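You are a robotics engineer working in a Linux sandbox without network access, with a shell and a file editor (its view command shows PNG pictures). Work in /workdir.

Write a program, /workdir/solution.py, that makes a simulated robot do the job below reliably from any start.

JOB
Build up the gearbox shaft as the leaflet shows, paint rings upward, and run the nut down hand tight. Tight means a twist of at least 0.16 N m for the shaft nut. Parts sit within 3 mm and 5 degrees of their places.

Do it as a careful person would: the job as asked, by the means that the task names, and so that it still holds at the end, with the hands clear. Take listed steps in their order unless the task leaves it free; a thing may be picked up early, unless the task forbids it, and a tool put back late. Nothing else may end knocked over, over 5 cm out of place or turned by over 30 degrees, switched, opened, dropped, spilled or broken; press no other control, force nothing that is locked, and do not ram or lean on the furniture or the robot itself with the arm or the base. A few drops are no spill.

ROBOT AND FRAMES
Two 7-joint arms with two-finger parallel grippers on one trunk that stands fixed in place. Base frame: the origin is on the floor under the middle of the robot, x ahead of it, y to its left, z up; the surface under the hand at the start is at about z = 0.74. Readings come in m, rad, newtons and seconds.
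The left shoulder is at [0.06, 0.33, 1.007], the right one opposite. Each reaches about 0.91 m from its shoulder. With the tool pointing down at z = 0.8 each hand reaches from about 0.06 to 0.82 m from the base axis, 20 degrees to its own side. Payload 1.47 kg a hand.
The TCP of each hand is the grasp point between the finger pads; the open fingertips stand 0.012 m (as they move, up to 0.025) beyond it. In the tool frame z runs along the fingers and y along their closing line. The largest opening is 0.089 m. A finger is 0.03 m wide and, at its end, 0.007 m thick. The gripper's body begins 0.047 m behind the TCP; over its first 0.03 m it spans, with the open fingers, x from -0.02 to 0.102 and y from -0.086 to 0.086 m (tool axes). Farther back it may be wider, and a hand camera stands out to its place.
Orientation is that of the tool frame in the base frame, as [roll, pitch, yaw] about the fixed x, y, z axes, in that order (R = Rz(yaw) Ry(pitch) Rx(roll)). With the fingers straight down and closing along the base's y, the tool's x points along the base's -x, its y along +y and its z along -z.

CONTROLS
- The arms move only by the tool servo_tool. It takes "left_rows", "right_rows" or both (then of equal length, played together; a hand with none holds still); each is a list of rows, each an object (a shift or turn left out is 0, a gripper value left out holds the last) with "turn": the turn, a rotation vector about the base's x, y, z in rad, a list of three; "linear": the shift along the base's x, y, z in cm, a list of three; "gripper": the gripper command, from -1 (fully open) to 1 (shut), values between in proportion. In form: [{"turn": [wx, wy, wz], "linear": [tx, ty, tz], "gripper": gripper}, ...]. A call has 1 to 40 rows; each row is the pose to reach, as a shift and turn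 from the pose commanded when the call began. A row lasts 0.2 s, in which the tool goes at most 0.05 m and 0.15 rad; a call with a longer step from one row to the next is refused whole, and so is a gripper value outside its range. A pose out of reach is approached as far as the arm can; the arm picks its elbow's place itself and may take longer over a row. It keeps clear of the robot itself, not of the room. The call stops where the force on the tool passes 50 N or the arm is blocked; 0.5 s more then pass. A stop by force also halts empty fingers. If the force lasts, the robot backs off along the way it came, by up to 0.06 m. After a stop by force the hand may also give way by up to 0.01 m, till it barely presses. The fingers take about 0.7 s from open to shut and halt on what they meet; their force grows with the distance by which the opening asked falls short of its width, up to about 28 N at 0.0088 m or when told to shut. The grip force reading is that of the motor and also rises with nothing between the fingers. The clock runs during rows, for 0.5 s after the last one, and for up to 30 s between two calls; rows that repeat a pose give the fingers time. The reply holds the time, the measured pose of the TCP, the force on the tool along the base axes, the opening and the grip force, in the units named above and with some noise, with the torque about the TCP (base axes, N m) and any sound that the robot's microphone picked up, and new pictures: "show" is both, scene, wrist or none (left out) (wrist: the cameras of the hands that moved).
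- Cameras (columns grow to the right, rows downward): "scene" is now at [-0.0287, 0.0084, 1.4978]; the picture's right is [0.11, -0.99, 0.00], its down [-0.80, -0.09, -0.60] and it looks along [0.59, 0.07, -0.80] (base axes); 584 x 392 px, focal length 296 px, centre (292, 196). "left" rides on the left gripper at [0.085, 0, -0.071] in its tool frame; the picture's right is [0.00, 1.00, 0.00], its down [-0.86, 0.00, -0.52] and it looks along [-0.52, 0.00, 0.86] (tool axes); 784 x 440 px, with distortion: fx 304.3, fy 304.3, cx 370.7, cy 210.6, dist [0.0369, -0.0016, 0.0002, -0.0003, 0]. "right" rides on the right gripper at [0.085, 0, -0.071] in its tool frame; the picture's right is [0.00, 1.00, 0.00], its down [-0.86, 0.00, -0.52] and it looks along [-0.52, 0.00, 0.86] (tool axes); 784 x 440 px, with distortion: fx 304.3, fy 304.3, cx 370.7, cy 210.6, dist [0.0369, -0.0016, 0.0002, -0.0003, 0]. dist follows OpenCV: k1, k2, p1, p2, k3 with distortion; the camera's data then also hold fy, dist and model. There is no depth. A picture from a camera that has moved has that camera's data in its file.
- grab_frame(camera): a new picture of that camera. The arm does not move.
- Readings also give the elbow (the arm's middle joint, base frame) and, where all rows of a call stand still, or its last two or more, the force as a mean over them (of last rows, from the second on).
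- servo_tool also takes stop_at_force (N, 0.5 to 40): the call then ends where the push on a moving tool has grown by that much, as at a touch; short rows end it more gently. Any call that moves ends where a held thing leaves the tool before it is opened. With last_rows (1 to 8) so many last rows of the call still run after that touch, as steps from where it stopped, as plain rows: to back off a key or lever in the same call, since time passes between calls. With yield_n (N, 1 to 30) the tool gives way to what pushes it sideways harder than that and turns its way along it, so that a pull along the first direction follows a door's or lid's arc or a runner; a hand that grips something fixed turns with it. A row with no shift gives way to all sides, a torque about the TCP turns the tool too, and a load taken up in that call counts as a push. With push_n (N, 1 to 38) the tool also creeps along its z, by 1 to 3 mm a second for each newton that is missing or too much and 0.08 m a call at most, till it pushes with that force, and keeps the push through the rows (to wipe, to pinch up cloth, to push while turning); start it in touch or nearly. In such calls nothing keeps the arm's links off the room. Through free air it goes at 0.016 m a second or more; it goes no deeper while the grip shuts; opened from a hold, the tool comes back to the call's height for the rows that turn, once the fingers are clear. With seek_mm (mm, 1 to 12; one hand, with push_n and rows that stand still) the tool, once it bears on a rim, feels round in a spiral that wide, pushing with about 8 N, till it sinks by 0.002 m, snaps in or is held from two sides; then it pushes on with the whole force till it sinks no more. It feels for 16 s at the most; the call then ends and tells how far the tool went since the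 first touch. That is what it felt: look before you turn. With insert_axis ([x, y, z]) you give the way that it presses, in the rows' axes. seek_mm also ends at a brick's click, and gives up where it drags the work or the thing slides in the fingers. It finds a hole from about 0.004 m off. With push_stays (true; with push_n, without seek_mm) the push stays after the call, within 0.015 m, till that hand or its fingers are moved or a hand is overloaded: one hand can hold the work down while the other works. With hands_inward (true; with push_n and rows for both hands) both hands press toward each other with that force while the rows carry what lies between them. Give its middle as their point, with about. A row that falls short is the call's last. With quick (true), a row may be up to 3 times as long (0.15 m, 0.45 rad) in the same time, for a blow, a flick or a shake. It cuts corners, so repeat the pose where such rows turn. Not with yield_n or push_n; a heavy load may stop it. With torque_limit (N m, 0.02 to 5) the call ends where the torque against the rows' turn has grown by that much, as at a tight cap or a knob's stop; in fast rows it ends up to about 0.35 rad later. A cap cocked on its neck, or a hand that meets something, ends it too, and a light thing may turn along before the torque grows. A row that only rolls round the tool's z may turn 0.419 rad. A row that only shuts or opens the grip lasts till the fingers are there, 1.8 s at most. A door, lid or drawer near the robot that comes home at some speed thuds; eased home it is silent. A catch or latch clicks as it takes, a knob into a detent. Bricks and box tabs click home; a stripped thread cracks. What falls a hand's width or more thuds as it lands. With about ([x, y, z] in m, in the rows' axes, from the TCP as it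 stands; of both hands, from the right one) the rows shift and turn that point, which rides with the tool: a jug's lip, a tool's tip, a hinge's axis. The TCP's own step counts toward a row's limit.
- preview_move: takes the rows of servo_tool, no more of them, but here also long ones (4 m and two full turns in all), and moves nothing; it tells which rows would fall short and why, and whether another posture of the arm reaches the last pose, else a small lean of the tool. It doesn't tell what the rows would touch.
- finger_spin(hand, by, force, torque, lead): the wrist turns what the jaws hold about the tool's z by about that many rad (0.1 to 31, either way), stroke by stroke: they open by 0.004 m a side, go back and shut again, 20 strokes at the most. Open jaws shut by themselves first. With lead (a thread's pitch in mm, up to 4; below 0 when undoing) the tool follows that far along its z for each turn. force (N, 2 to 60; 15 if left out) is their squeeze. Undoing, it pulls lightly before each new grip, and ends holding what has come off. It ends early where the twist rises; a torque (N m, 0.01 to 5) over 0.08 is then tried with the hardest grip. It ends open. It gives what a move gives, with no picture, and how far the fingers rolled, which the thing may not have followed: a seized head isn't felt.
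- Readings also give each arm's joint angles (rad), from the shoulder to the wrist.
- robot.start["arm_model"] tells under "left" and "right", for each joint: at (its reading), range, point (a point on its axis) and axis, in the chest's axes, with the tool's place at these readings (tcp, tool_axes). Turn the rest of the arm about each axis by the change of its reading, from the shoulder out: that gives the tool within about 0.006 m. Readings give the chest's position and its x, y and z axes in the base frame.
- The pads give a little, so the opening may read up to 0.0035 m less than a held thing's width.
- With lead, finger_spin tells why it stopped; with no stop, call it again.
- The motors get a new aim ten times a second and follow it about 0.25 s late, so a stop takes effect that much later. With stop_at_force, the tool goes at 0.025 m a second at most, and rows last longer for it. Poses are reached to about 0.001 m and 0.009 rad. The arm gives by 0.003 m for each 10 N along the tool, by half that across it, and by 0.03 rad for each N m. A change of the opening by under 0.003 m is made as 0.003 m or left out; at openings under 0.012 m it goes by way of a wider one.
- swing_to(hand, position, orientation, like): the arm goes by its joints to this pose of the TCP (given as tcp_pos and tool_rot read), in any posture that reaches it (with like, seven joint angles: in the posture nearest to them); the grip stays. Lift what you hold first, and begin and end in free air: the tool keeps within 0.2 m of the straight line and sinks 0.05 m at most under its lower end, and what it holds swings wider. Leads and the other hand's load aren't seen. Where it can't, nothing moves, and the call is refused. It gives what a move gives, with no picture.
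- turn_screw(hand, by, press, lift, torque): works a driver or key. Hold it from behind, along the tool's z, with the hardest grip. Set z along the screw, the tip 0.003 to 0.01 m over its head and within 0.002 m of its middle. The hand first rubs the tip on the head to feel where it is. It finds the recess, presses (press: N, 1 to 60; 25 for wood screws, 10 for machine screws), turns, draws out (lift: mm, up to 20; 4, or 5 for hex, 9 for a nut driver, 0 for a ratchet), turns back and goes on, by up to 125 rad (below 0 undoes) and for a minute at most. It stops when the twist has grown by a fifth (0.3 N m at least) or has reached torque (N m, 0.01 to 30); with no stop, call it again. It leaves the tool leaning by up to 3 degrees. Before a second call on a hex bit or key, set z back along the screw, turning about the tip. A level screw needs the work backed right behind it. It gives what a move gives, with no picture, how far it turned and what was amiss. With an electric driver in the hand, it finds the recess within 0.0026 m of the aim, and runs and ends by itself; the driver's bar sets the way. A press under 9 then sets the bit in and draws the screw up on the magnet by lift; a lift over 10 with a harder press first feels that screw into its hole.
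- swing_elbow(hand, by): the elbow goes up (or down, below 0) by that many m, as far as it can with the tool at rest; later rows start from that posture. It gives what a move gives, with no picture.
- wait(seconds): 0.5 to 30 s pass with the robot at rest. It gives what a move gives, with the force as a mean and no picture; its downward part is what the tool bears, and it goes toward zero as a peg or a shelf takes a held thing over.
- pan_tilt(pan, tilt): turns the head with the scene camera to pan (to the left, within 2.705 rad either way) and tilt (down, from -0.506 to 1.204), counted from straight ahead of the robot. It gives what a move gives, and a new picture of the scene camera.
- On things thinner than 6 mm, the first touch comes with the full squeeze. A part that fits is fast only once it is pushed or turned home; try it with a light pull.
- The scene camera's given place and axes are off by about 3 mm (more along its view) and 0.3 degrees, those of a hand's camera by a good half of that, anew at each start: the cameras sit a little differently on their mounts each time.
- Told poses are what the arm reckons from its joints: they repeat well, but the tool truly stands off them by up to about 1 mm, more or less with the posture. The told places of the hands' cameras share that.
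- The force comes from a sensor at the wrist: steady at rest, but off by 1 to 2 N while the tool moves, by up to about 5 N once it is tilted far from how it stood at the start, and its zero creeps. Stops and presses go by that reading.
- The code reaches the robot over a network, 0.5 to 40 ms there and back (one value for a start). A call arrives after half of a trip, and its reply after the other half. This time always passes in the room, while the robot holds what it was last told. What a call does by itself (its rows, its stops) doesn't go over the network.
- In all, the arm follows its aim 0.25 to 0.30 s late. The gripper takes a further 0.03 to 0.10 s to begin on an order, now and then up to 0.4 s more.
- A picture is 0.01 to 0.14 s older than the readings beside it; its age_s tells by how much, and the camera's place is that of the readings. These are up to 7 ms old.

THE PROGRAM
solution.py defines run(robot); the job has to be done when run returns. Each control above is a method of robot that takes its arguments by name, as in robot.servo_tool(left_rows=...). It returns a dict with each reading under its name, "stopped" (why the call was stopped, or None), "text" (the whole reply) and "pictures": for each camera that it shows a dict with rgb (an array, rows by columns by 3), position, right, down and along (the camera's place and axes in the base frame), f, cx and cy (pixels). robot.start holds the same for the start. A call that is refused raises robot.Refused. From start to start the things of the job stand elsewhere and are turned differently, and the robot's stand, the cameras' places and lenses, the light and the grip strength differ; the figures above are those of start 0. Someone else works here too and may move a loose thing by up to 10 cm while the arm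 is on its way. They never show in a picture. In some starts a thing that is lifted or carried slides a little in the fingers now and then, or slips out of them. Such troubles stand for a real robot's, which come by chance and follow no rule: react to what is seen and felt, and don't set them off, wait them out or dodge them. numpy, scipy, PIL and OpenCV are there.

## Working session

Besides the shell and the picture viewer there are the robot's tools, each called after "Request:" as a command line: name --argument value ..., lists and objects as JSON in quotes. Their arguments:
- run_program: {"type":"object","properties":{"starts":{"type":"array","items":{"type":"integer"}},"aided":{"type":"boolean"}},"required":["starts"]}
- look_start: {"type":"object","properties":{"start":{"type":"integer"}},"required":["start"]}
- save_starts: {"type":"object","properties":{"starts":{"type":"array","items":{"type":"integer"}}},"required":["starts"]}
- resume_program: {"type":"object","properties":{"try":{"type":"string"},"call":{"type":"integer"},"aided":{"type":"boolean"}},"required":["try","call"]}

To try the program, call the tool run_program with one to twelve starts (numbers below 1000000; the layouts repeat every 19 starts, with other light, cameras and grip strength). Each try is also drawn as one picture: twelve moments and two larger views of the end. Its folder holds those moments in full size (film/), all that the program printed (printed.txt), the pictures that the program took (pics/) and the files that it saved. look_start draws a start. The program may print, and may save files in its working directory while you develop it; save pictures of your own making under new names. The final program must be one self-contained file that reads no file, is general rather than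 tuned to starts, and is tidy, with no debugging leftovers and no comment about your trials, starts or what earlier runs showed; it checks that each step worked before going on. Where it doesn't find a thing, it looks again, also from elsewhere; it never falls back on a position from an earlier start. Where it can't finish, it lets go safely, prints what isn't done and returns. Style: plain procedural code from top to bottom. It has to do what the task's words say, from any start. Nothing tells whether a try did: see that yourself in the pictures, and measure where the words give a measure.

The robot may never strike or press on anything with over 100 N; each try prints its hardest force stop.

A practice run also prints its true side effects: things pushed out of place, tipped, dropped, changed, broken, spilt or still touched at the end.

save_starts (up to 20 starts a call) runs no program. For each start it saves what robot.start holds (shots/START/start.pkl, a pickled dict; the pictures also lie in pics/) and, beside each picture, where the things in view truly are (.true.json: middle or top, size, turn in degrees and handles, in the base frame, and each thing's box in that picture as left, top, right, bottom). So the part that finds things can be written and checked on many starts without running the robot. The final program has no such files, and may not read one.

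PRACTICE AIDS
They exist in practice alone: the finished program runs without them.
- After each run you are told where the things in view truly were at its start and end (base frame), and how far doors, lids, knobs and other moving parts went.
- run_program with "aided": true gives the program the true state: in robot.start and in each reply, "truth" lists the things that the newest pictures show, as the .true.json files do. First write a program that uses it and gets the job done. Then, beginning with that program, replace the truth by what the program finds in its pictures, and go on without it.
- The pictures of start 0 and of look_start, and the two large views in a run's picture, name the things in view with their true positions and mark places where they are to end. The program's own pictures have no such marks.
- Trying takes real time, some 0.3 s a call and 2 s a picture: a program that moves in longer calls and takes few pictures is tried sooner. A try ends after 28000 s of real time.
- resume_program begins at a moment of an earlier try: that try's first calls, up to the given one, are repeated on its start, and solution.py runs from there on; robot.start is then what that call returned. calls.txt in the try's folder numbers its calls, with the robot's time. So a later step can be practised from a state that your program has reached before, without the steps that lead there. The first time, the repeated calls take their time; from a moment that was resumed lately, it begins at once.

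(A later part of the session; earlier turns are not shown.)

```bash
cd /workdir && cat src/c_vision.py src/d_find.py
```

```text
# ---------------------------------------------------------------- seeing

def mounted(picture, mount):
    """The camera's place and axes, put right by a small shift and turn along its own axes."""
    axes = np.column_stack([picture["right"], picture["down"], picture["along"]])
    return picture["position"] + axes @ mount[:3], axes @ Rotation.from_rotvec(mount[3:]).as_matrix()


def colour_maps(rgb):
    """For each colour, how well each pixel has it, from 0 to 1."""
    red, green, blue = np.log(cv2.GaussianBlur(rgb.astype(np.float32), (0, 0), 0.6) + 8).transpose(2, 0, 1)
    measures = (red - green - 0.6 * (green - blue), green - blue, green)
    return {name: np.exp(-sum(((value - value.clip(*span)) / soft) ** 2
                              for value, span, soft in zip(measures, spans, (0.05, 0.06, 0.2))))
            for name, spans in COLOURS.items()}


def view_of(picture, mount=np.zeros(6)):
    at, axes = mounted(picture, mount)
    rgb = np.asarray(picture["rgb"])
    return SimpleNamespace(at=at, axes=axes, picture=picture, colours=colour_maps(rgb),
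                           tones=np.sqrt(cv2.GaussianBlur(rgb.astype(np.float32), (0, 0), 0.6)),
                           free=np.ones(rgb.shape[:2], np.float32))


def project(view, points):
    lens = view.picture
    local = (points - view.at) @ view.axes
    flat = (local[..., :2] / local[..., 2:].clip(1e-3)).clip(-2, 2)
    k1, k2 = lens.get("dist", (0, 0))[:2]
    spread = (flat ** 2).sum(-1, keepdims=True)
    return flat * (1 + k1 * spread + k2 * spread ** 2) * lens["f"] + [lens["cx"], lens["cy"]]


def sample(view, image, points):
    """The image's values where those points appear in it."""
    pixels = project(view, points).astype(np.float32).reshape(-1, points.shape[-2], 2)
    return cv2.remap(image, pixels, None, cv2.INTER_LINEAR).reshape(points.shape[:-1] + image.shape[2:])


def hide(view, balls):
    """Mark what these balls cover as out of sight."""
    for ball in balls:
        depth = (ball[:3] - view.at) @ view.axes[:, 2]
        if depth > 3 * ball[3]:
            middle = project(view, ball[:3]).round().astype(int).tolist()
            cv2.circle(view.free, middle, int(1.2 * view.picture["f"] * ball[3] / depth) + 2, 0.0, -1)


def share(view, colour, points):
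    """How much of those points that are in sight has that colour."""
    free = sample(view, view.free, points)
    return (sample(view, view.colours[colour], points) * free).sum(-1) / (free.sum(-1) + 0.1)


def in_sight(view, kind, at):
    return sample(view, view.free, at + kind.height * UP + (kind.radius + 0.006) * circle(24)).mean() > 0.9


def contrast(view, points, normals):
    """How sharply the picture changes across an outline at those points."""
    reach = max(0.0005, 0.8 * np.linalg.norm(points.reshape(-1, 3)[0] - view.at) / view.picture["f"])
    step = sample(view, view.tones, points + reach * normals) - sample(view, view.tones, points - reach * normals)
    return np.sqrt(np.linalg.norm(step, axis=-1))


def fit_rims(view, kind, at, steps=(0.0008, 0.00015)):
    """The place near at where the part's rims fit the picture best, and the contrast of their fainter half."""
    near = circle(48) @ (view.at - at) > 0
    normals, outline = [], []
    for radius, z in kind.rims:
        shown = circle(48)[(z > 0) | (near == (radius > kind.bore + MM))]
        normals += list(shown)
        outline += list(radius * shown + z * UP)
    normals, outline = np.array(normals), np.array(outline)
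    grid = np.array([(x, y, 0) for x in range(-4, 5) for y in range(-4, 5)])
    for step in steps:
        places = at + step * grid
        at = places[contrast(view, places[:, None] + outline, normals).mean(1).argmax()]
    arcs = contrast(view, at + outline, normals).reshape(-1, 6).mean(1)
    return at, np.sort(arcs)[:len(arcs) // 2].mean()


def surround(view, kind, at):
    """Points on the table just outside of the part's outline."""
    toward = view.at - at
    far = (circle(36) @ toward < 0)[:, None]
    return at + (kind.radius + 0.005) * circle(36) + far * kind.height * UP


def examine(view, kind, at):
    """The part of that kind near at, trusted as far as the picture bears it out."""
    at, sharp = fit_rims(view, kind, at)
    shares = [share(view, colour, at + z * UP + radius * circle(36)) for colour, radius, z in kind.bands]
    alone = share(view, "wood", surround(view, kind, at))
    return loose(kind, at, trust=(min(shares) * min(1.0, alone / 0.8)) ** 2 * sharp)


def ring_filter(image, radius):
    size = int(radius) + 2
    x, y = np.mgrid[-size:size + 1, -size:size + 1]
    kernel = (1 - abs(np.hypot(x, y) - radius)).clip(0).astype(np.float32)
    return cv2.filter2D(image, -1, kernel / kernel.sum(), borderType=cv2.BORDER_CONSTANT)


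def detect(view, kinds):
    """The parts of those kinds that lie flat in the picture."""
    rise = view.at[2] - TABLE
    cell = max(rise, 0.17) / 250
    x, y = np.mgrid[-320:321, -320:321] * cell
    rays = np.dstack([x, y, np.full_like(x, -rise)])
    pixels = project(view, view.at + rays).astype(np.float32)
    flat = {name: cv2.remap(image * view.free, pixels, None, cv2.INTER_LINEAR) for name, image in view.colours.items()}
    found = []
    for kind in kinds:
        colour, radius, z = kind.bands[0]
        for level in kind.levels if rise < 0.22 else kind.levels[:1]:
            scale = (rise - level - z) / rise
            likely = (ring_filter(flat[colour], radius / scale / cell)
                      * ring_filter(flat["wood"], (kind.radius + 0.008) / scale / cell))
            peaks = np.argwhere((likely > 0.2) & (likely == cv2.dilate(likely, np.ones((15, 15)))))
            for i, j in sorted(peaks, key=lambda peak: -likely[tuple(peak)])[:5]:
                at = view.at + scale * rays[i, j] - z * UP
                if np.hypot(*rays[i, j, :2]) < max(1.1 * rise, 0.17) and in_sight(view, kind, at):
                    found.append(examine(view, kind, at))
    kept = []
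    for thing in sorted(found, key=lambda thing: -thing.trust):
        if thing.trust > 0.5 and all(gap(thing, other) > -0.012 for other in kept):
            kept.append(thing)
    return kept


def gap(a, b):
    return np.linalg.norm(a.at[:2] - b.at[:2]) - a.kind.radius - b.kind.radius


def sighting(arm, view, thing):
    """The ray on which that camera saw the middle of the thing's rims."""
    point = thing.at + thing.kind.rims[:, 1].mean() * UP
    return SimpleNamespace(arm=arm, picture=view.picture, ray=(point - view.at) @ view.axes, z=point[2])


def sighted_places(sightings, mounts):
    """Where the rays meet the thing's level, their weights, and the place that they agree on."""
    places = []
    for seen in sightings:
        at, axes = mounted(seen.picture, mounts[seen.arm.name])
        ray = axes @ seen.ray
        places.append(at[:2] + ray[:2] * (seen.z - at[2]) / ray[2])
    weights = np.array([1 / (0.0003 + 0.004 * seen.ray @ seen.ray) for seen in sightings])
    return np.array(places), weights, np.average(places, 0, weights ** 2)


def calibrate(job):
    """Find how the hand cameras sit, so that all views of a thing agree."""
    spread = np.tile([0.002, 0.002, 0.003, 0.003, 0.003, 0.003], 2)

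    def misfit(guess):
        mounts = dict(zip(HANDS, (guess * spread).reshape(2, 6)))
        errors = [guess / 2]
        for thing in job.things:
            places, weights, agreed = sighted_places(thing.sightings, mounts)
            errors.append(((places - agreed) * weights[:, None]).ravel())
        return np.concatenate(errors)

    job.mounts = dict(zip(HANDS, (least_squares(misfit, np.zeros(12), loss="soft_l1").x * spread).reshape(2, 6)))
    for thing in job.things:
        thing.at[:2] = sighted_places(thing.sightings, job.mounts)[2]


def nut_angle(view, thing):
    """The way that one of the nut's flats faces."""
    angles = np.radians(np.arange(60))
    normals = np.array([[heading(angle + side * np.pi / 3) for side in np.arange(6).repeat(7)] for angle in angles])
    along = np.cross(UP, normals) * np.tile(np.linspace(-0.007, 0.007, 7), 6)[:, None]
    points = thing.at + NUT.height * UP + NUT.radius * normals + along
    return angles[ndimage.gaussian_filter1d(contrast(view, points, normals).mean(1), 2, mode="wrap").argmax()]


def silhouettes(kind, view, points, middles, axes):
    """For each pose of the part, which of those points its face covers in the picture, and which its walls."""
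    rays = np.float32((points - view.at) / np.linalg.norm(points - view.at, axis=1)[:, None])
    eye, axes = np.float32(view.at - middles), np.float32(axes)
    height, slope, along = (eye * axes).sum(1)[:, None], axes @ rays.T + 1e-7, eye @ rays.T
    enters, leaves = (-(height + side * np.sign(slope) * kind.half) / slope for side in (1, -1))
    nearest = ((height * slope - along) / (1.00001 - slope ** 2)).clip(enters, leaves)
    first, least, last = ((eye ** 2).sum(1)[:, None] + t * (2 * along + t) - (height + t * slope) ** 2
                          for t in (enters, nearest, leaves))
    outer, inner = (kind.radius + (-0.001 if kind.is_gear else 0.0002)) ** 2, kind.bore ** 2
    face = (first < outer) & (first > inner)
    return face, (least < outer) & (np.maximum(first, last) > inner) & ~face


def skin_map(view, kind):
    """How much each pixel looks like such a part rather than the table, from 0 to 1."""
    light, wood = np.log(view.tones[..., 1] ** 2 + 8), view.colours["wood"] + 0.001
    light = light - cv2.blur(light * wood, (121, 121)) / cv2.blur(wood, (121, 121))
    maps = [view.colours[kind.skin], view.colours[kind.bands[0][0]] * kind.is_gear, (light - 0.35) / 0.2,
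            (-light - 0.8) / 0.3 * (kind.skin == "metal") - 3 * view.colours["plate"]]
    return np.max(maps, axis=0).clip(0, 1)


def fit_pose(views, kind, near, spread):
    """The middle and axis near that point at which the part best fills the views' clues, and how well.

    Walls of metal mirror the table, so they count for little.
    """
    grid = np.mgrid[-1:1:44j, -1:1:44j].reshape(2, -1).T * (kind.radius + 0.012 + spread)
    windows = [near + grid @ across(view.at - near) for view in views]
    clues = [sample(view, view.clues, window[None])[0] for view, window in zip(views, windows)]
    chance = np.random.default_rng(0)
    middles, axes = np.tile(near, (50, 1)), np.tile(UP, (50, 1))
    for scale in 0.7 ** np.arange(11):
        noise = chance.normal(0, scale, (2, 700, 3)) * (np.arange(700) >= 50)[:, None]
        middles, axes = np.tile(middles, (14, 1)) + spread * noise[0] / 2, np.tile(axes, (14, 1)) + noise[1]
        axes /= np.linalg.norm(axes, axis=1)[:, None]
        middles[:, 2] = middles[:, 2].clip(TABLE + np.minimum(*resting_height(kind, np.outer([1, -1], axes[:, 2]))) - MM)
        covers = [silhouettes(kind, view, window, middles, axes) for view, window in zip(views, windows)]
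        gains = sum(face @ clue + wall @ (0.3 * clue.clip(-0.3) if kind.skin == "metal" else clue)
                    for (face, wall), clue in zip(covers, clues))
        best = np.argsort(-gains)[:50]
        middles, axes = middles[best], axes[best]
    area = sum(face[best[0]].sum() + wall[best[0]].sum() for face, wall in covers)
    return middles[0], axes[0], gains[best[0]] / max(area, 1)


def paint_vote(view, kind, middle, axis):
    """Above 0 where the picture speaks for the gear's paint ring facing along axis, below 0 where against."""
    facing = axis @ unit(view.at - middle)
    colour, radius, _ = kind.bands[0]
    spokes = circle(36)[:, :2] @ across(axis)
    rings = middle + np.sign(facing) * kind.half * axis + np.linspace(kind.bore + 0.003, radius, 6)[:, None, None] * spokes
    stands_out = np.median(np.ptp(sample(view, view.tones, rings), axis=0).max(1)) > 1.5
    return facing * (stands_out * share(view, colour, rings[-1]) - 0.25)


def unexplained(view, kind, plate):
    """Points on the bench round the plate where the view's clues fit a lone part of that kind, and how well."""
    cell = 0.002
    x, y = np.mgrid[-0.225:0.42:cell, -0.57:0.57:cell]
    points = plate + np.dstack([x, y, np.full_like(x, 0.012)])
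    clues, size = sample(view, view.clues, points).clip(0), int(2 * kind.radius / cell)
    likely = cv2.blur(clues, (size, size)) - 1.5 * ring_filter(clues, (kind.radius + 0.012) / cell)
    likely = cv2.GaussianBlur(likely, (0, 0), 2)
    peaks = (likely > 0.12) & (likely == cv2.dilate(likely, np.ones((size, size))))
    peaks &= np.linalg.norm(points - view.at, axis=2) < 0.45
    return sorted(((point, fit_pose([view], kind, point, 0.015)[2]) for point in points[peaks]), key=lambda hit: -hit[1])


# ---------------------------------------------------------------- finding things

def find_plate(view):
    """Roughly where the blue plate lies on the wooden table, or None."""
    x, y = np.mgrid[0.25:1.0:0.005, -0.6:0.6:0.005]
    points = np.dstack([x, y, np.full_like(x, TABLE + 0.008)])
    red, _, blue = sample(view, view.tones ** 2 + 8, points).transpose(2, 0, 1)
    likely = (cv2.blur(np.float32(blue > 1.25 * red), (25, 25), borderType=cv2.BORDER_CONSTANT)
              * cv2.blur(np.float32(red > 1.15 * blue), (61, 61), borderType=cv2.BORDER_CONSTANT)
              * (abs(x - 0.605) < 0.245))
    if likely.max() < 0.15:
        return None
    return np.r_[points.reshape(-1, 3)[likely.argmax(), :2], TABLE]


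def on_leaflet(stand, across, up):
    """Points on the leaflet, which leans back from the middle of its foot at stand (x, y, yaw)."""
    back, aside = heading(stand[2]), heading(stand[2] + np.pi / 2)
    return np.r_[stand[:2], TABLE + 0.005] + np.outer(across, aside) + np.outer(up, 0.5 * back + 0.866 * UP)


def fit_leaflet(views, stand, step, count):
    """The stand near that one at which the leaflet's edges fit best, and how well, from 0 to 1."""
    along, inset = (grid.ravel() for grid in np.meshgrid(np.linspace(-1, 1, 15), step * np.array([0.7, 1.5, 3])))

    def border(stand, inset):
        return on_leaflet(stand, np.r_[0.19 * along, 0.21 - inset, inset - 0.21], np.r_[inset, np.tile(0.08 + 0.06 * along, 2)])

    def fit(stand):
        return np.mean([sample(view, view.paper, border(stand, inset)) * (1 - sample(view, view.paper, border(stand, -inset)))
                        * sample(view, view.free, border(stand, -inset)) for view in views])

    stands = [stand + step * np.array([x, y, 5 * turn]) for x in range(-count, count + 1)
              for y in range(-count, count + 1) for turn in range(-4, 5)]
    best = max(stands, key=fit)
    return best, fit(best)


def paper_view(view):
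    """What fit_leaflet() needs of a view."""
    paper = cv2.morphologyEx(view.colours["paper"], cv2.MORPH_CLOSE, np.ones((5, 5)))
    return SimpleNamespace(at=view.at, axes=view.axes, picture=view.picture, paper=paper, free=np.ones_like(paper))


def place_leaflet(job, stand):
    """Note where the leaflet stands, and points just behind its face."""
    across, up = np.meshgrid(np.linspace(-0.195, 0.195, 17), np.r_[0.01:0.1:0.015, 0.1:0.33:0.03])
    job.stand, job.leaflet = stand, on_leaflet(stand, across, up) + 0.012 * heading(stand[2])


def find_fixtures(job):
    """Find shaft and leaflet with the head camera."""
    for pan, tilt in ((0.0, 0.93), (0.25, 0.8), (-0.25, 0.8)):
        view = view_of(job.robot.pan_tilt(pan=pan, tilt=tilt)["pictures"]["scene"])
        job.shaft = find_plate(view)
        if job.shaft is not None:
            stand, match = fit_leaflet([paper_view(view)], np.r_[job.shaft[:2] + [0.25, 0], 0], 0.012, 16)
            if match > 0.3:
                return place_leaflet(job, stand)
    raise Trouble("the shaft and its leaflet are not in sight")


def look(job, arm):
    view = view_of(job.robot.grab_frame(camera=arm.name)["pictures"][arm.name], job.mounts[arm.name])
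    hide(view, arm_balls(arm, arm.pose, opening(job, arm)))
    hide(view, [np.r_[point, 0.014] for point in job.leaflet if point[2] > TABLE + 0.04])
    hide(view, [np.r_[job.shaft + z * UP, 0.035 if z < job.stack else 0.016] for z in np.arange(0.02, 0.24, 0.01)])
    return view


def take_note(job, arm, view):
    """Bring the list of loose things up to date with a picture. Returns those seen in it.

    Of each kind, only as many stay listed as are left to fit.
    """
    things, seen = [thing for thing in job.things if not is_gone(view, thing)], []
    for thing in detect(view, [kind for kind in KINDS if kind in job.todo]):
        distance = np.linalg.norm(thing.at - view.at)
        thing.trust, thing.sightings = thing.trust / distance, [sighting(arm, view, thing)]
        rivals = [other for other in things if gap(thing, other) < -0.012]
        same = [other for other in rivals if other.kind is thing.kind and np.linalg.norm(other.at - thing.at) < 0.011]
        if same:
            same[0].sightings += thing.sightings
            if thing.trust > same[0].trust or distance < 0.22:
                same[0].at, same[0].trust = thing.at, thing.trust
            seen.append(same[0])
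        elif all(other.kind is thing.kind or other.trust < thing.trust for other in rivals):
            things = [other for other in things if gap(thing, other) >= -0.012] + [thing]
    things.sort(key=lambda thing: (thing.doubted, -thing.trust))
    kinds = [thing.kind for thing in things]
    job.things = [thing for k, thing in enumerate(things) if kinds[:k].count(thing.kind) < job.todo.count(thing.kind)]
    return seen


def forget(job, thing):
    job.things = [other for other in job.things if other is not thing]


def is_gone(view, thing):
    _, radius, z = thing.kind.bands[0]
    return (lies_flat(thing) and in_sight(view, thing.kind, thing.at) and np.linalg.norm(thing.at - view.at) < 0.35
            and share(view, "wood", thing.at + z * UP + radius * circle(36)) > 0.7
            and examine(view, thing.kind, thing.at).trust < 0.1)


def line_of_sight(arm, point, twist, lean):
    """The way that the hand's camera looks at a point which it sees well clear of the fingers."""
    return np.sin(lean + 0.33) * heading(yaw_at(arm, point, twist)) - np.cos(lean + 0.33) * UP


def go_and_look(job, arm, point, distance, twists=(0.5, 0.9, 1.4, 2.0), leans=(0.0, 0.25, 0.5)):
    """A view of that point, past the shaft, from the first of those stances that the arm can take, or None."""
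    for lean, twist in product(leans, twists):
        sight = line_of_sight(arm, point, twist, lean)
        pose = np.r_[point, yaw_at(arm, point, twist), lean]
        pose = shifted(pose, -distance * sight - tool_axes(pose) @ CAMERA)
        beam = np.array([(*(point - back * sight), 0.015) for back in np.arange(0.05, distance, 0.02)])
        if (is_easy(arm, pose) and clearance(beam, shaft_posts(job)) > 0
                and clearance(arm_balls(arm, pose, FULL_OPEN), obstacles(job)) > 0.012
                and travel(job, arm, pose, FULL_OPEN)):
            return look(job, arm)
    return None


def views_around(job, point):
    """Up to three views of that point from different sides."""
    views = []
    for distance, lean, arm, twist in product((0.19, 0.26), (0.2, 0.0, 0.5), nearest_first(job, point), ALL_ROUND):
        sight = line_of_sight(arm, point, twist, lean)
        if len(views) < 3 and all(sight @ unit(point - view.at) < 0.8 for view in views):
            view = go_and_look(job, arm, point, distance, (twist,), (lean,))
            if view:
                views.append(view)
    return views


def nearest_first(job, point):
    return sorted(job.arms, key=lambda arm: np.linalg.norm(point - arm.shoulder))


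def find_foot(view, near):
    """Where the shaft's dark foot stands on the plate."""
    places = near + 0.002 * np.array([(x, y, 0) for x in range(-12, 13) for y in range(-12, 13)])
    shares = [sample(view, view.colours[colour], places[:, None] + z * UP + radius * circle(36)).mean(1)
              for colour, radius, z in SHAFT_FOOT.bands]
    at, _ = fit_rims(view, SHAFT_FOOT, places[np.prod(shares, 0).argmax()], (0.0015, 0.0005, 0.00015))
    return SimpleNamespace(kind=SHAFT_FOOT, at=at)


def survey(job):
    """Look the table over with both hands, then settle the cameras' mounts and the shaft's place."""
    feet, papers = [], []
    for arm in job.arms:
        spots = [job.shaft + [x, arm.side * y, 0] for x, y in SURVEY]
        for spot in spots:
            view = go_and_look(job, arm, spot, 0.38)
            if view:
                take_note(job, arm, view)
                papers.append(paper_view(view))
                if sample(view, view.tones, job.shaft + 0.05 * circle(12)).any(-1).all():
                    feet.append(sighting(arm, view, find_foot(view, job.shaft)))
        marks = [thing for thing in job.things if len(thing.sightings) > 1 and len(thing.kind.levels) == 1]
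        if marks:
            mark = min(marks, key=lambda thing: np.linalg.norm(thing.at[:2] - [0.42, 0.3 * arm.side]))
            for twist, lean in ((0.5, LEAN), (0.5, 0.0), (2.0, 0.0), (3.6, 0.0), (2.0, 0.5)):
                view = go_and_look(job, arm, mark.at + 0.01 * UP, 0.17, (twist,), (lean,))
                if view:
                    take_note(job, arm, view)
    if len(feet) < 2:
        raise Trouble("the shaft's foot is not in sight")
    calibrate(job)
    place_leaflet(job, fit_leaflet(papers, job.stand, 0.003, 7)[0])
    job.shaft[:2] = np.median(sighted_places(feet, job.mounts)[0], axis=0)
    for thing in job.things:
        thing.doubted = False


def close_look(job, thing):
    """Measure from as close as the hands can get where the thing lies. Returns whether it is there."""
    misses = 0
    for distance in (0.15, 0.2, 0.26, 0.33):
        for twists in ((0.5, 0.9, 1.4, 2.0), (1.7, 1.2, 2.3, 0.7)):
            for arm in nearest_first(job, thing.at):
                view = go_and_look(job, arm, thing.at + thing.kind.height * UP, distance, twists)
                if view:
                    if any(thing is other for other in take_note(job, arm, view)):
                        thing.angle = nut_angle(view, thing)
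                        return True
                    misses += 1
                    if misses > 1 or is_gone(view, thing):
                        return False
                    break
    return False


def mark_clues(job, view, kind):
    """Rate each pixel from -1 to 1 for showing the sought part; what other things explain counts for little."""
    unclaimed = SimpleNamespace(at=view.at, axes=view.axes, picture=view.picture, free=np.ones_like(view.free))
    hide(unclaimed, [np.r_[thing.at + z * thing.axis, 0.9 * thing.kind.radius] for thing in job.things
                     if thing.kind is not kind or not thing.doubted for z in (0, thing.kind.height)])
    hide(unclaimed, [np.r_[point, 0.014] for point in job.leaflet] + [np.r_[rest, 0.027] for rest in job.rests])
    view.clues = (skin_map(view, kind) * (1.2 + 0.8 * unclaimed.free) - 1) * view.free


def inspect(job, thing):
    """Measure from several sides where and how the thing lies. Returns whether it is there."""
    kind, views = thing.kind, views_around(job, middle_of(thing))
    thing.doubted = True
    if len(views) < 2:
        return False
    for view in views:
        mark_clues(job, view, kind)
    middle, axis, match = fit_pose(views, kind, middle_of(thing), 0.02)
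    log("inspect", kind.name, len(views), (middle - job.shaft) / MM, axis, round(float(match), 2), [round(float(paint_vote(view, kind, middle, axis)), 2) for view in views if kind.is_gear])
    if match < 0.2:
        return False
    if (sum(paint_vote(view, kind, middle, axis) for view in views) if kind.is_gear else axis[2]) < 0:
        axis = -axis
    for level in kind.levels:
        flat = TABLE + level + resting_height(kind, np.sign(axis[2]))
        if abs(axis[2]) > np.cos(0.15) and abs(middle[2] - flat) < 0.0028:
            middle[2], axis = flat, np.sign(axis[2]) * UP
    thing.at, thing.axis = middle - kind.waist * axis, axis
    thing.angle = nut_angle(views[0], thing)
    return True


def locate(job, kind):
    """A part of that kind, freshly measured, or None if one of that kind is missing."""
    listed = [thing for thing in job.things if thing.kind is kind]
    if len(listed) < job.todo.count(kind):
        return None
    thing = max(listed, key=lambda thing: thing.doubted)
    if not thing.doubted and close_look(job, thing):
        return thing
    if any(other is thing for other in job.things) and inspect(job, thing):
        return thing
    forget(job, thing)
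    job.last_seen = thing.at
    return None


def search(job, kind, distance, twist, least_match):
    """Look all over the bench for a missing part, from where it was last seen on. Returns it, or None."""
    spots = [job.shaft + [x, side * y, 0] for x, y in SURVEY + FARTHER for side in HANDS.values()]
    twists, tried = sorted(ALL_ROUND, key=lambda other: abs(other - twist)), []
    for spot in [job.last_seen] + sorted(spots, key=lambda spot: np.linalg.norm(spot - job.last_seen)):
        for arm in nearest_first(job, spot):
            view = go_and_look(job, arm, spot, distance, twists)
            if view:
                break
        else:
            continue
        take_note(job, arm, view)
        mark_clues(job, view, kind)
        suspects = [thing for thing in job.things if thing.kind is kind and thing.doubted]
        suspects += [loose(kind, point - kind.waist * heading(0), heading(0))
                     for point, match in unexplained(view, kind, job.shaft) if match > least_match]
        for thing in suspects:
            forget(job, thing)
            if all(np.linalg.norm(middle_of(thing) - point) > 0.02 for point in tried):
                tried.append(middle_of(thing))
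                job.things.append(thing)
                if inspect(job, thing):
                    return thing
                forget(job, thing)
    return None
```

```bash
cd /workdir && for f in mk.sh final.sh dev/ed.py dev/lib.py dev/t.py dev/x5.py dev/overlay.py dev/x2.py dev/stats.py; do echo "#### $f"; cat $f; done
```

```text
#### mk.sh
#!/bin/bash
cd /workdir; cat src/*.py dev/overlay.py "$@" > solution.py; python3 -m py_compile solution.py && wc -l solution.py
#### final.sh
#!/bin/bash
cd /workdir; cat src/*.py | grep -v -E '^\s+(log|state|spy)\(' > solution.py; python3 -m py_compile solution.py && wc -l solution.py
#### dev/ed.py
def sub(f,a,b):
    s=open(f).read();assert s.count(a)==1,(f,a,s.count(a));open(f,'w').write(s.replace(a,b))
def fn(f,name,new):
    s=open(f).read();a=s.index('def '+name+'(');b=s.find('\n\n\n',a);b=len(s)-1 if b<0 else b
    open(f,'w').write(s[:a]+new.strip('\n')+s[b:] if new else s[:a]+s[b+3:])
A,B,C,D,E=['src/'+n+'.py' for n in ('a_head','b_motion','c_vision','d_find','e_job')]
#### dev/lib.py
import sys,pickle,time,glob
sys.path.insert(0,'/workdir/dev')
from mont import mont
for f in sorted(glob.glob('/workdir/src/*.py')): exec(compile(open(f).read(),f,'exec'))
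np.set_printoptions(precision=2,suppress=True,linewidth=200)
NAME={'thrust washer':WASHER,'needle bearing':NEEDLES,'red-ringed gear':RED,'synchro hub':HUB,'brass synchro ring':RING,'green-ringed gear':GREEN,'ball bearing':BEARING,'white-ringed gear':WHITE,'nut':NUT,'shaft nut':NUT,'shift sleeve':SLEEVE,'yellow-ringed gear':YELLOW,'spacer tube':SPACER,'blue-ringed gear':BLUE,'dark lock washer':LOCK}
def mkview(p,mount=np.zeros(6)):
    v=view_of(p,mount);b=hand_balls(p['width']);b[:,:3]=p['tcp']+b[:,:3]@p['axes'].T;hide(v,b);return v
import json,re
def mounts_of(run):
    l=[l for l in open(run+'/log.txt') if 'mounts' in l][0]
    v=[np.array(x.split(),float)*MM for x in re.findall(r'\[([^\]]*)\]',l)]
    return {'left':v[1],'right':v[2]}
def loadview(f,mount=None):
    p=json.load(open(f[:-4]+'.json'));p={k:(np.array(v) if isinstance(v,list) else v) for k,v in p.items()};p['rgb']=cv2.imread(f)[:,:,::-1].copy()
    if mount is None: mount=mounts_of(f.split('/pics/')[0]).get(f[:-4].split('_')[-1],np.zeros(6))
    return view_of(p,mount)
def crop(view,at,rims,others=(),half=80,z=4,gain=1.0):
    c=project(view,at+np.array(rims)[:,1].mean()*UP).round().astype(int)
    im=cv2.copyMakeBorder(view.picture['rgb'][:,:,::-1],300,300,300,300,cv2.BORDER_CONSTANT)[c[1]+300-half:c[1]+300+half,c[0]+300-half:c[0]+300+half]
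    im=cv2.resize((im*gain).clip(0,255).astype(np.uint8),None,fx=z,fy=z,interpolation=cv2.INTER_CUBIC)
    for a,col in zip([at,*others],[(0,0,255),(0,255,0),(255,0,0)]):
        for r,h in rims:
            for p in (project(view,a+h*UP+r*circle(48))-c+half+.5)*z-.5: cv2.circle(im,tuple(p.round().astype(int).tolist()),1,col,-1)
    return im
def log(*a): pass
def loadjob(f):
    job = SimpleNamespace(**pickle.load(open(f, 'rb')))
    job.things = [SimpleNamespace(**dict(t, kind=[k for k in KINDS if k.name == t['kind']][0])) for t in job.things]
    return job
KN={k.name:k for k in KINDS}
def loaddrop(f,search=True):
    d=pickle.load(open(f,'rb'));job=SimpleNamespace(**pickle.loads(d['job']))
    job.things=[SimpleNamespace(**dict(t,kind=KN[t['kind']])) for t in job.things]
    def mk(v):
        view=view_of(dict(v['picture'],rgb=cv2.imdecode(v['picture']['rgb'],1)),job.mounts[v['arm'].name])
        hide(view, arm_balls(v['arm'], v['arm'].pose, v['width']))
        hide(view, [np.r_[point, 0.014] for point in job.leaflet if point[2] > TABLE + 0.04])
        hide(view, [np.r_[job.shaft + z * UP, 0.035 if z < job.stack else 0.016] for z in np.arange(0.02, 0.24, 0.01)])
        view.arm=v['arm'];return view
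    return job,KN[d['kind']],d['truth'],[mk(v) for v in d['search']] if search else [],[mk(v) for v in d['views']]
def cut(view,c,size=.065,px=150,im=None,pts=()):
    p=project(view,np.array(c));s=px/2/(size*view.picture['f']/np.linalg.norm(view.at-c))
    M=np.array([[s,0,px/2-s*p[0]],[0,s,px/2-s*p[1]]])
    o=cv2.warpAffine(view.picture['rgb'][:,:,::-1].copy() if im is None else im,M,(px,px),flags=cv2.INTER_CUBIC)
    for P,col in zip(pts,[(0,255,0),(0,0,255),(255,255,0)]):
        for q in (project(view,P)-p)*s+px/2: cv2.circle(o,tuple(q.round().astype(int).tolist()),0,col,-1)
    return o
def dropfiles(odd=True):
    F=sorted(glob.glob('/workdir/runs/*/drop*.pkl'));R=[]
    for f in F:
        d=pickle.load(open(f,'rb'));T=d['truth']
        if d['views'] and (odd is None or odd==(T['tilt']>1 or T['foot_top_z'][0]>.742)): R.append(f)
    return R
#### dev/t.py
exec(open('/workdir/dev/lib.py').read())
for k,f in enumerate(dropfiles(True)):
    job,kind,T,S,V=loaddrop(f,False);c=np.array(T['centre'])
    for t in job.things: t.axis=UP
    views_around=lambda job,p:V
    th=loose(kind,np.r_[c[:2],TABLE]);job.things.append(th);ok=inspect(job,th);t0=time.time()
    g=grips(job,th);W=turning_grips(job,th);o=''
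    if W:
        arm,pose=W[0];arm.pose=pose;arm.load=kind;arm.hold=np.array([middle_of(th)-pose[:3],th.axis])@tool_axes(pose);forget(job,th)
        p=next(resting_places(job,arm),None);o=(to_polar(arm,pose)[3:],(arm.hold[0]/MM).round(),p and to_polar(arm,p[0])[3:],p and p[1].axis[2])
    print(k,kind.name[:9],T['tilt'],ok,round(np.degrees(np.arccos(th.axis[2]))),len(g),len(W),*o,round(time.time()-t0,1))
#### dev/x5.py
# practice: lets parts fall from the high part of the carry
_RNG = np.random.default_rng(int(time.time()))
_DROPPED = set(); SHARE = 0.6
_go = go_to_shaft
def spy(job, arm, tag):
    if tag != 'over' or not arm.load: return
    r = job.robot.grab_frame(camera='scene'); at = held_at(job, arm)
    for t in r.get('truth') or []:
        if _NAME.get(t['name']) is arm.load and np.linalg.norm(t['centre'] - at) < .05: log('   spy over off', (np.array(t['centre']) - at - arm.load.height / 2 * UP) / MM, 'tilt', t['tilt'])
def go_to_shaft(job, arm, kind):
    first = len(job.todo) not in _DROPPED; _DROPPED.add(len(job.todo))
    if not (first and arm.load and _RNG.random() < (0.9 if kind.is_gear else SHARE)): return _go(job, arm, kind)
    goal = over_shaft(job, arm, arm.load)[0]
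    posts = obstacles(job); W = opening(job, arm)
    for poses in low_routes(job, arm, goal):
        if all(in_reach(arm, p) and clearance(arm_balls(arm, p, W), posts) > .007 for p in poses) and can_follow(job, arm, poses): break
    else: return _go(job, arm, kind)
    d = np.array([np.linalg.norm(p[:3] - goal[:3]) for p in poses])
    k = max(0, int(np.argmax(d < _RNG.uniform(0.05, 0.16))) - 1); k0 = max(0, k - 6)
    if k0 and follow(job, arm, poses[:k0]): check_hold(job, arm); raise Trouble('drop failed')
    rows = rows_for(arm, poses[k0:k + 4]); rows[k - k0]['gripper'] = -1.0
    job.reply = job.robot.servo_tool(**{arm.name + '_rows': rows + rows[-1:] * 3}); take_stock(job, arm)
    log('DROP', kind.name, (held_at(job, arm) - job.shaft) / MM, 'call', job.robot.n)
    job.last_seen = np.r_[arm.pose[:2], TABLE]; arm.load = None; _save(job)
    raise Slipped('dropped')
_inspect = inspect
def inspect(job, thing):
    ok = _inspect(job, thing)
    T = [t for t in job.robot.truth or [] if _NAME.get(t['name']) is thing.kind and np.linalg.norm(t['centre'] - thing.at) < .06]
    log('   ->', ok, 'tilt', round(np.degrees(np.arccos(thing.axis[2]))), *(['true', T[0]['tilt'], 'err', (thing.at + thing.kind.height / 2 * thing.axis - T[0]['centre']) / MM] if T else ['none' if job.robot.truth else '?']), 'call', job.robot.n)
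    return ok
def print(*a):
    log('PRINT', *a)
    if 'fitted' in str(a[0]) or 'built' in str(a[0]): _print(str(a[0])[:70])
#### dev/overlay.py


# ---- development overlay
import pickle, time
np.set_printoptions(precision=2, suppress=True, linewidth=200)
_L = open('log.txt', 'w')
_NAME = {'thrust washer':WASHER,'needle bearing':NEEDLES,'red-ringed gear':RED,'synchro hub':HUB,'brass synchro ring':RING,'green-ringed gear':GREEN,'ball bearing':BEARING,'white-ringed gear':WHITE,'shaft nut':NUT,'shift sleeve':SLEEVE,'yellow-ringed gear':YELLOW,'spacer tube':SPACER,'blue-ringed gear':BLUE,'dark lock washer':LOCK}
def log(*a): print(*a, file=_L, flush=True)
def _notes(r):
    keys=('clock','left_','right_','chest','head pan','left joints allow','right joints allow','pictures')
    return [l[:400] for l in r['text'].split('\n') if l and not l.startswith(keys) and "row's line" not in l]
def state(job, arm, tag):
    r = job.reply; h = arm.name
    log('  ', tag, 't', r['clock'], 'e', (reading(job, arm, 'tcp_pos') - arm.pose[:3]) / MM, 'F', r[h+'_wrist_force'], 'w', r[h+'_grip_width'], 'j3', r[h+'_joint angles'][2], 'STOP' if r['stopped'] else '', _notes(r) or '')
def spy(job, arm, tag):
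    if 'truth' not in job.robot.start or not arm.load: return
    at = held_at(job, arm)
    for cam in (arm.name, 'scene'):
        r = job.robot.servo_tool(**{arm.name + '_rows': [{}]}, show='wrist' if cam != 'scene' else cam)
        T = [t for t in r.get('truth') or [] if _NAME.get(t['name']) is arm.load and np.linalg.norm(t['centre'] - at) < .05]
        if T: return log('   spy', tag, 'off', (np.array(T[0]['centre']) - at - arm.load.height / 2 * UP) / MM, 'tilt', T[0]['tilt'], (np.array(T[0]['foot_top_z']) - TABLE) / MM)
_survey = survey
def survey(job):
    _survey(job)
    log('shaft', job.shaft / MM, 'mounts', job.mounts['left'] / MM, job.mounts['right'] / MM, 'things', len(job.things), 't', job.reply['clock'])
    T = job.robot.start.get('truth')
    if T:
        E = np.array([min((t.at[:2] - x['centre'][:2] for x in T), key=np.linalg.norm) / MM for t in job.things if t.kind is not NUT])
        ok = np.linalg.norm(E, axis=1) < 8
        log('survey err', E[ok].mean(0), E[ok].std(0), ok.sum(), len(ok))
_do_step = do_step
def do_step(job, kind, gate, seat):
    log('STEP', kind.name, seat / MM, 't', job.reply['clock'], 'real', round(time.time() - _T0), 'call', job.robot.n)
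    _save(job)
    _do_step(job, kind, gate, seat)
_print = print
def print(*a, **k):
    _print(*a, **k)
    if 'file' not in k: log('PRINT', *a)
_T0 = time.time()
class _Count:
    def __init__(self, robot): self.r, self.n, self.start, self.Refused = robot, 0, robot.start, robot.Refused
    def __getattr__(self, name):
        def call(**k):
            self.n += 1
            r = getattr(self.r, name)(**k)
            if name == 'grab_frame': self.truth = r.get('truth')
            return r
        return call
def _save(job):
    d = {k: v for k, v in vars(job).items() if k not in ('robot', 'reply', 'things')}
    d['todo'] = len(job.todo)
    d['things'] = [dict(vars(t), kind=t.kind.name, sightings=[]) for t in job.things]
    pickle.dump(d, open(f'job{job.robot.n}.pkl', 'wb'))
def _load(robot, f):
    job = SimpleNamespace(**pickle.load(open(f, 'rb')), robot=_Count(robot), reply=robot.start)
    job.things = [SimpleNamespace(**dict(t, kind=[k for k in KINDS if k.name == t['kind']][0])) for t in job.things]
    job.todo = [k for k, _, _ in STEPS[-job.todo:]]
    return job
_run = run
def run(robot): _run(_Count(robot))
#### dev/x2.py
def run(robot):
    d = pickle.loads(pickle.load(open('/workdir/runs/026_start1/drop1.pkl', 'rb'))['job'])
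    job = SimpleNamespace(**d, robot=_Count(robot), reply=robot.start)
    job.things = [SimpleNamespace(**dict(t, kind=[k for k in KINDS if k.name == t['kind']][0])) for t in job.things]
    for arm in job.arms: take_stock(job, arm)
    arm = job.arms[0]
    goal = shifted(arm.pose, -0.035*UP)
    for h in (12, 8, 6, 5, 4, 3, 2, 1, 0):
        s = slide(job, arm, shifted(goal, h*MM*UP), 0.003, rest=2, stop_at_force=8)
        print(h, (reading(job, arm, 'tcp_pos') - goal[:3])/MM, reading(job, arm, 'wrist_force'), reading(job, arm, 'torque'), bool(s))
        if reading(job, arm, 'wrist_force')[2] > 8: break
    print(goal, job.rests)
    robot.grab_frame(camera='left')
    robot.pan_tilt(pan=0.45, tilt=0.9)
#### dev/stats.py
import sys,re,glob
from collections import defaultdict
L=defaultdict(list);O=defaultdict(list);F=[]
for f in sorted(sum([glob.glob(f'runs/{r}_*/log.txt') for r in sys.argv[1:]],[])):
    s=f.split('start')[1].split('/')[0]
    for l in open(f):
        m=re.match(r'STEP (.*?) ([\d.]+) t',l)
        if m: key=(float(m[2]),m[1])
        m=re.search(r'lower (\d+): ([\d.]+)',l)
        if m and abs(int(m[1])-key[0]+5)<.6: L[key].append(round(float(m[2])-key[0],1))
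        m=re.search(r'spy over off \[(.*?)\] tilt (\d+)',l)
        if m:
            v=[float(x) for x in m[1].split()]
            if max(map(abs,v))>1.6 or int(m[2])>1: print(s,key,'over',v,'tilt',m[2])
        m=re.search(r'centre (\S+) play (\S+)',l)
        if m and (abs(float(m[1]))>2 or abs(float(m[2]))>.7): print(s,key,l.strip())
for k in L: print(k,L[k])
```

```bash
cd /workdir && time python3 dev/t.py
```

```text
0 needle be 90 True 87 0 0 0.2
1 synchro r 180 True 0 13 15 [ 3.19 -0.  ] [ 5.  0. 19.] [ 3.3 -0. ] 1.0 0.4
2 shift sle 180 True 0 9 15 [ 3.2 -0. ] [5. 0. 9.] [ 3.3 -0. ] 1.0 0.4
3 yellow ge 13 True 19 0 15 [ 3.84 -0.45] [-5. -0.  6.] [ 3.3  -0.79] 1.0 0.4
4 green gea 0 True 10 0 15 [ 3.19 -0.  ] [-10.   0.  13.] [ 3.3  -0.17] 1.0 0.4
5 synchro r 6 True 8 0 15 [ 3.24 -0.  ] [-10.   0.  18.] [ 3.3  -0.14] 1.0 0.3
6 synchro h 16 True 9 0 15 [ 0.5 -0. ] [-10.   0.  16.] [ 0.51 -0.16] 1.0 0.4
7 shift sle 180 True 0 9 15 [ 3.22 -0.  ] [5. 0. 9.] [ 3.3 -0. ] 1.0 0.4
8 synchro r 6 True 5 0 15 [ 3.15 -0.  ] [-10.  -0.  18.] [ 3.3  -0.09] 1.0 0.4
9 needle be 90 True 89 0 8 [5.56 0.75] [-0. -0. 19.] [ 3.3  -0.81] 1.0 0.1
10 lock wash 68 True 68 0 9 [ 3.07 -0.15] [10.  0. 20.] [5.69 0.75] 1.0 0.1
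11 red gear 180 True 180 0 15 [ 2.74 -0.9 ] [-0. -0.  3.] [0.5  0.71] 0.0 0.7
12 needle be 90 True 88 0 4 [0.82 0.3 ] [-0.  0. 19.] [ 2.89 -0.9 ] 1.0 0.3
13 yellow ge 180 True 180 0 15 [0.36 0.75] [10. -0. 10.] [ 2.89 -0.86] -0.0 0.3
14 green gea 180 True 180 0 15 [ 3.14 -0.9 ] [-10.   0.  13.] [5.68 0.71] 0.0 0.4
15 shift sle 180 True 0 17 15 [ 0.39 -0.  ] [-5.  0.  9.] [ 0.5 -0. ] 1.0 0.5
16 needle be 90 True 89 0 0 0.2
17 yellow ge 180 True 178 0 15 [5.89 0.75] [-5. -0.  6.] [ 4.1  -0.88] -0.0 0.6
18 lock wash 180 True 0 2 14 [ 3.24 -0.  ] [10.  0. 23.] [ 3.3 -0. ] 1.0 0.6
19 synchro r 180 True 0 14 15 [ 2.77 -0.  ] [ 5. -0. 19.] [ 2.9 -0. ] 1.0 0.3
20 shift sle 171 True 9 0 15 [5.11 0.3 ] [5. 0. 9.] [5.3  0.14] 1.0 0.9
21 yellow ge 162 True 160 0 0 1.0
22 ball bear 37 True 7 0 15 [ 5.48 -0.  ] [10.  0. 16.] [5.71 0.11] 1.0 0.4
23 needle be 90 True 89 0 1 [3.86 0.15] [-0. -0. 13.] [ 3.3 -0.9] 1.0 0.1
24 synchro h 171 True 8 0 15 [ 2.53 -0.  ] [10.  0. 16.] [2.09 0.14] 1.0 0.3
25 synchro r 165 True 14 0 15 [ 2.46 -0.15] [10.  0. 18.] [2.49 0.09] 1.0 0.2
26 needle be 90 True 89 0 0 0.0
27 lock wash 0 True 15 0 15 [ 2.85 -0.  ] [-10.   0.  23.] [ 2.9  -0.26] 1.0 0.2
28 synchro r 7 True 7 0 15 [1.1  0.15] [ 5. -0. 17.] [0.89 0.03] 1.0 0.4
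real	0m31.852s
user	0m48.481s
sys	0m0.968s
```

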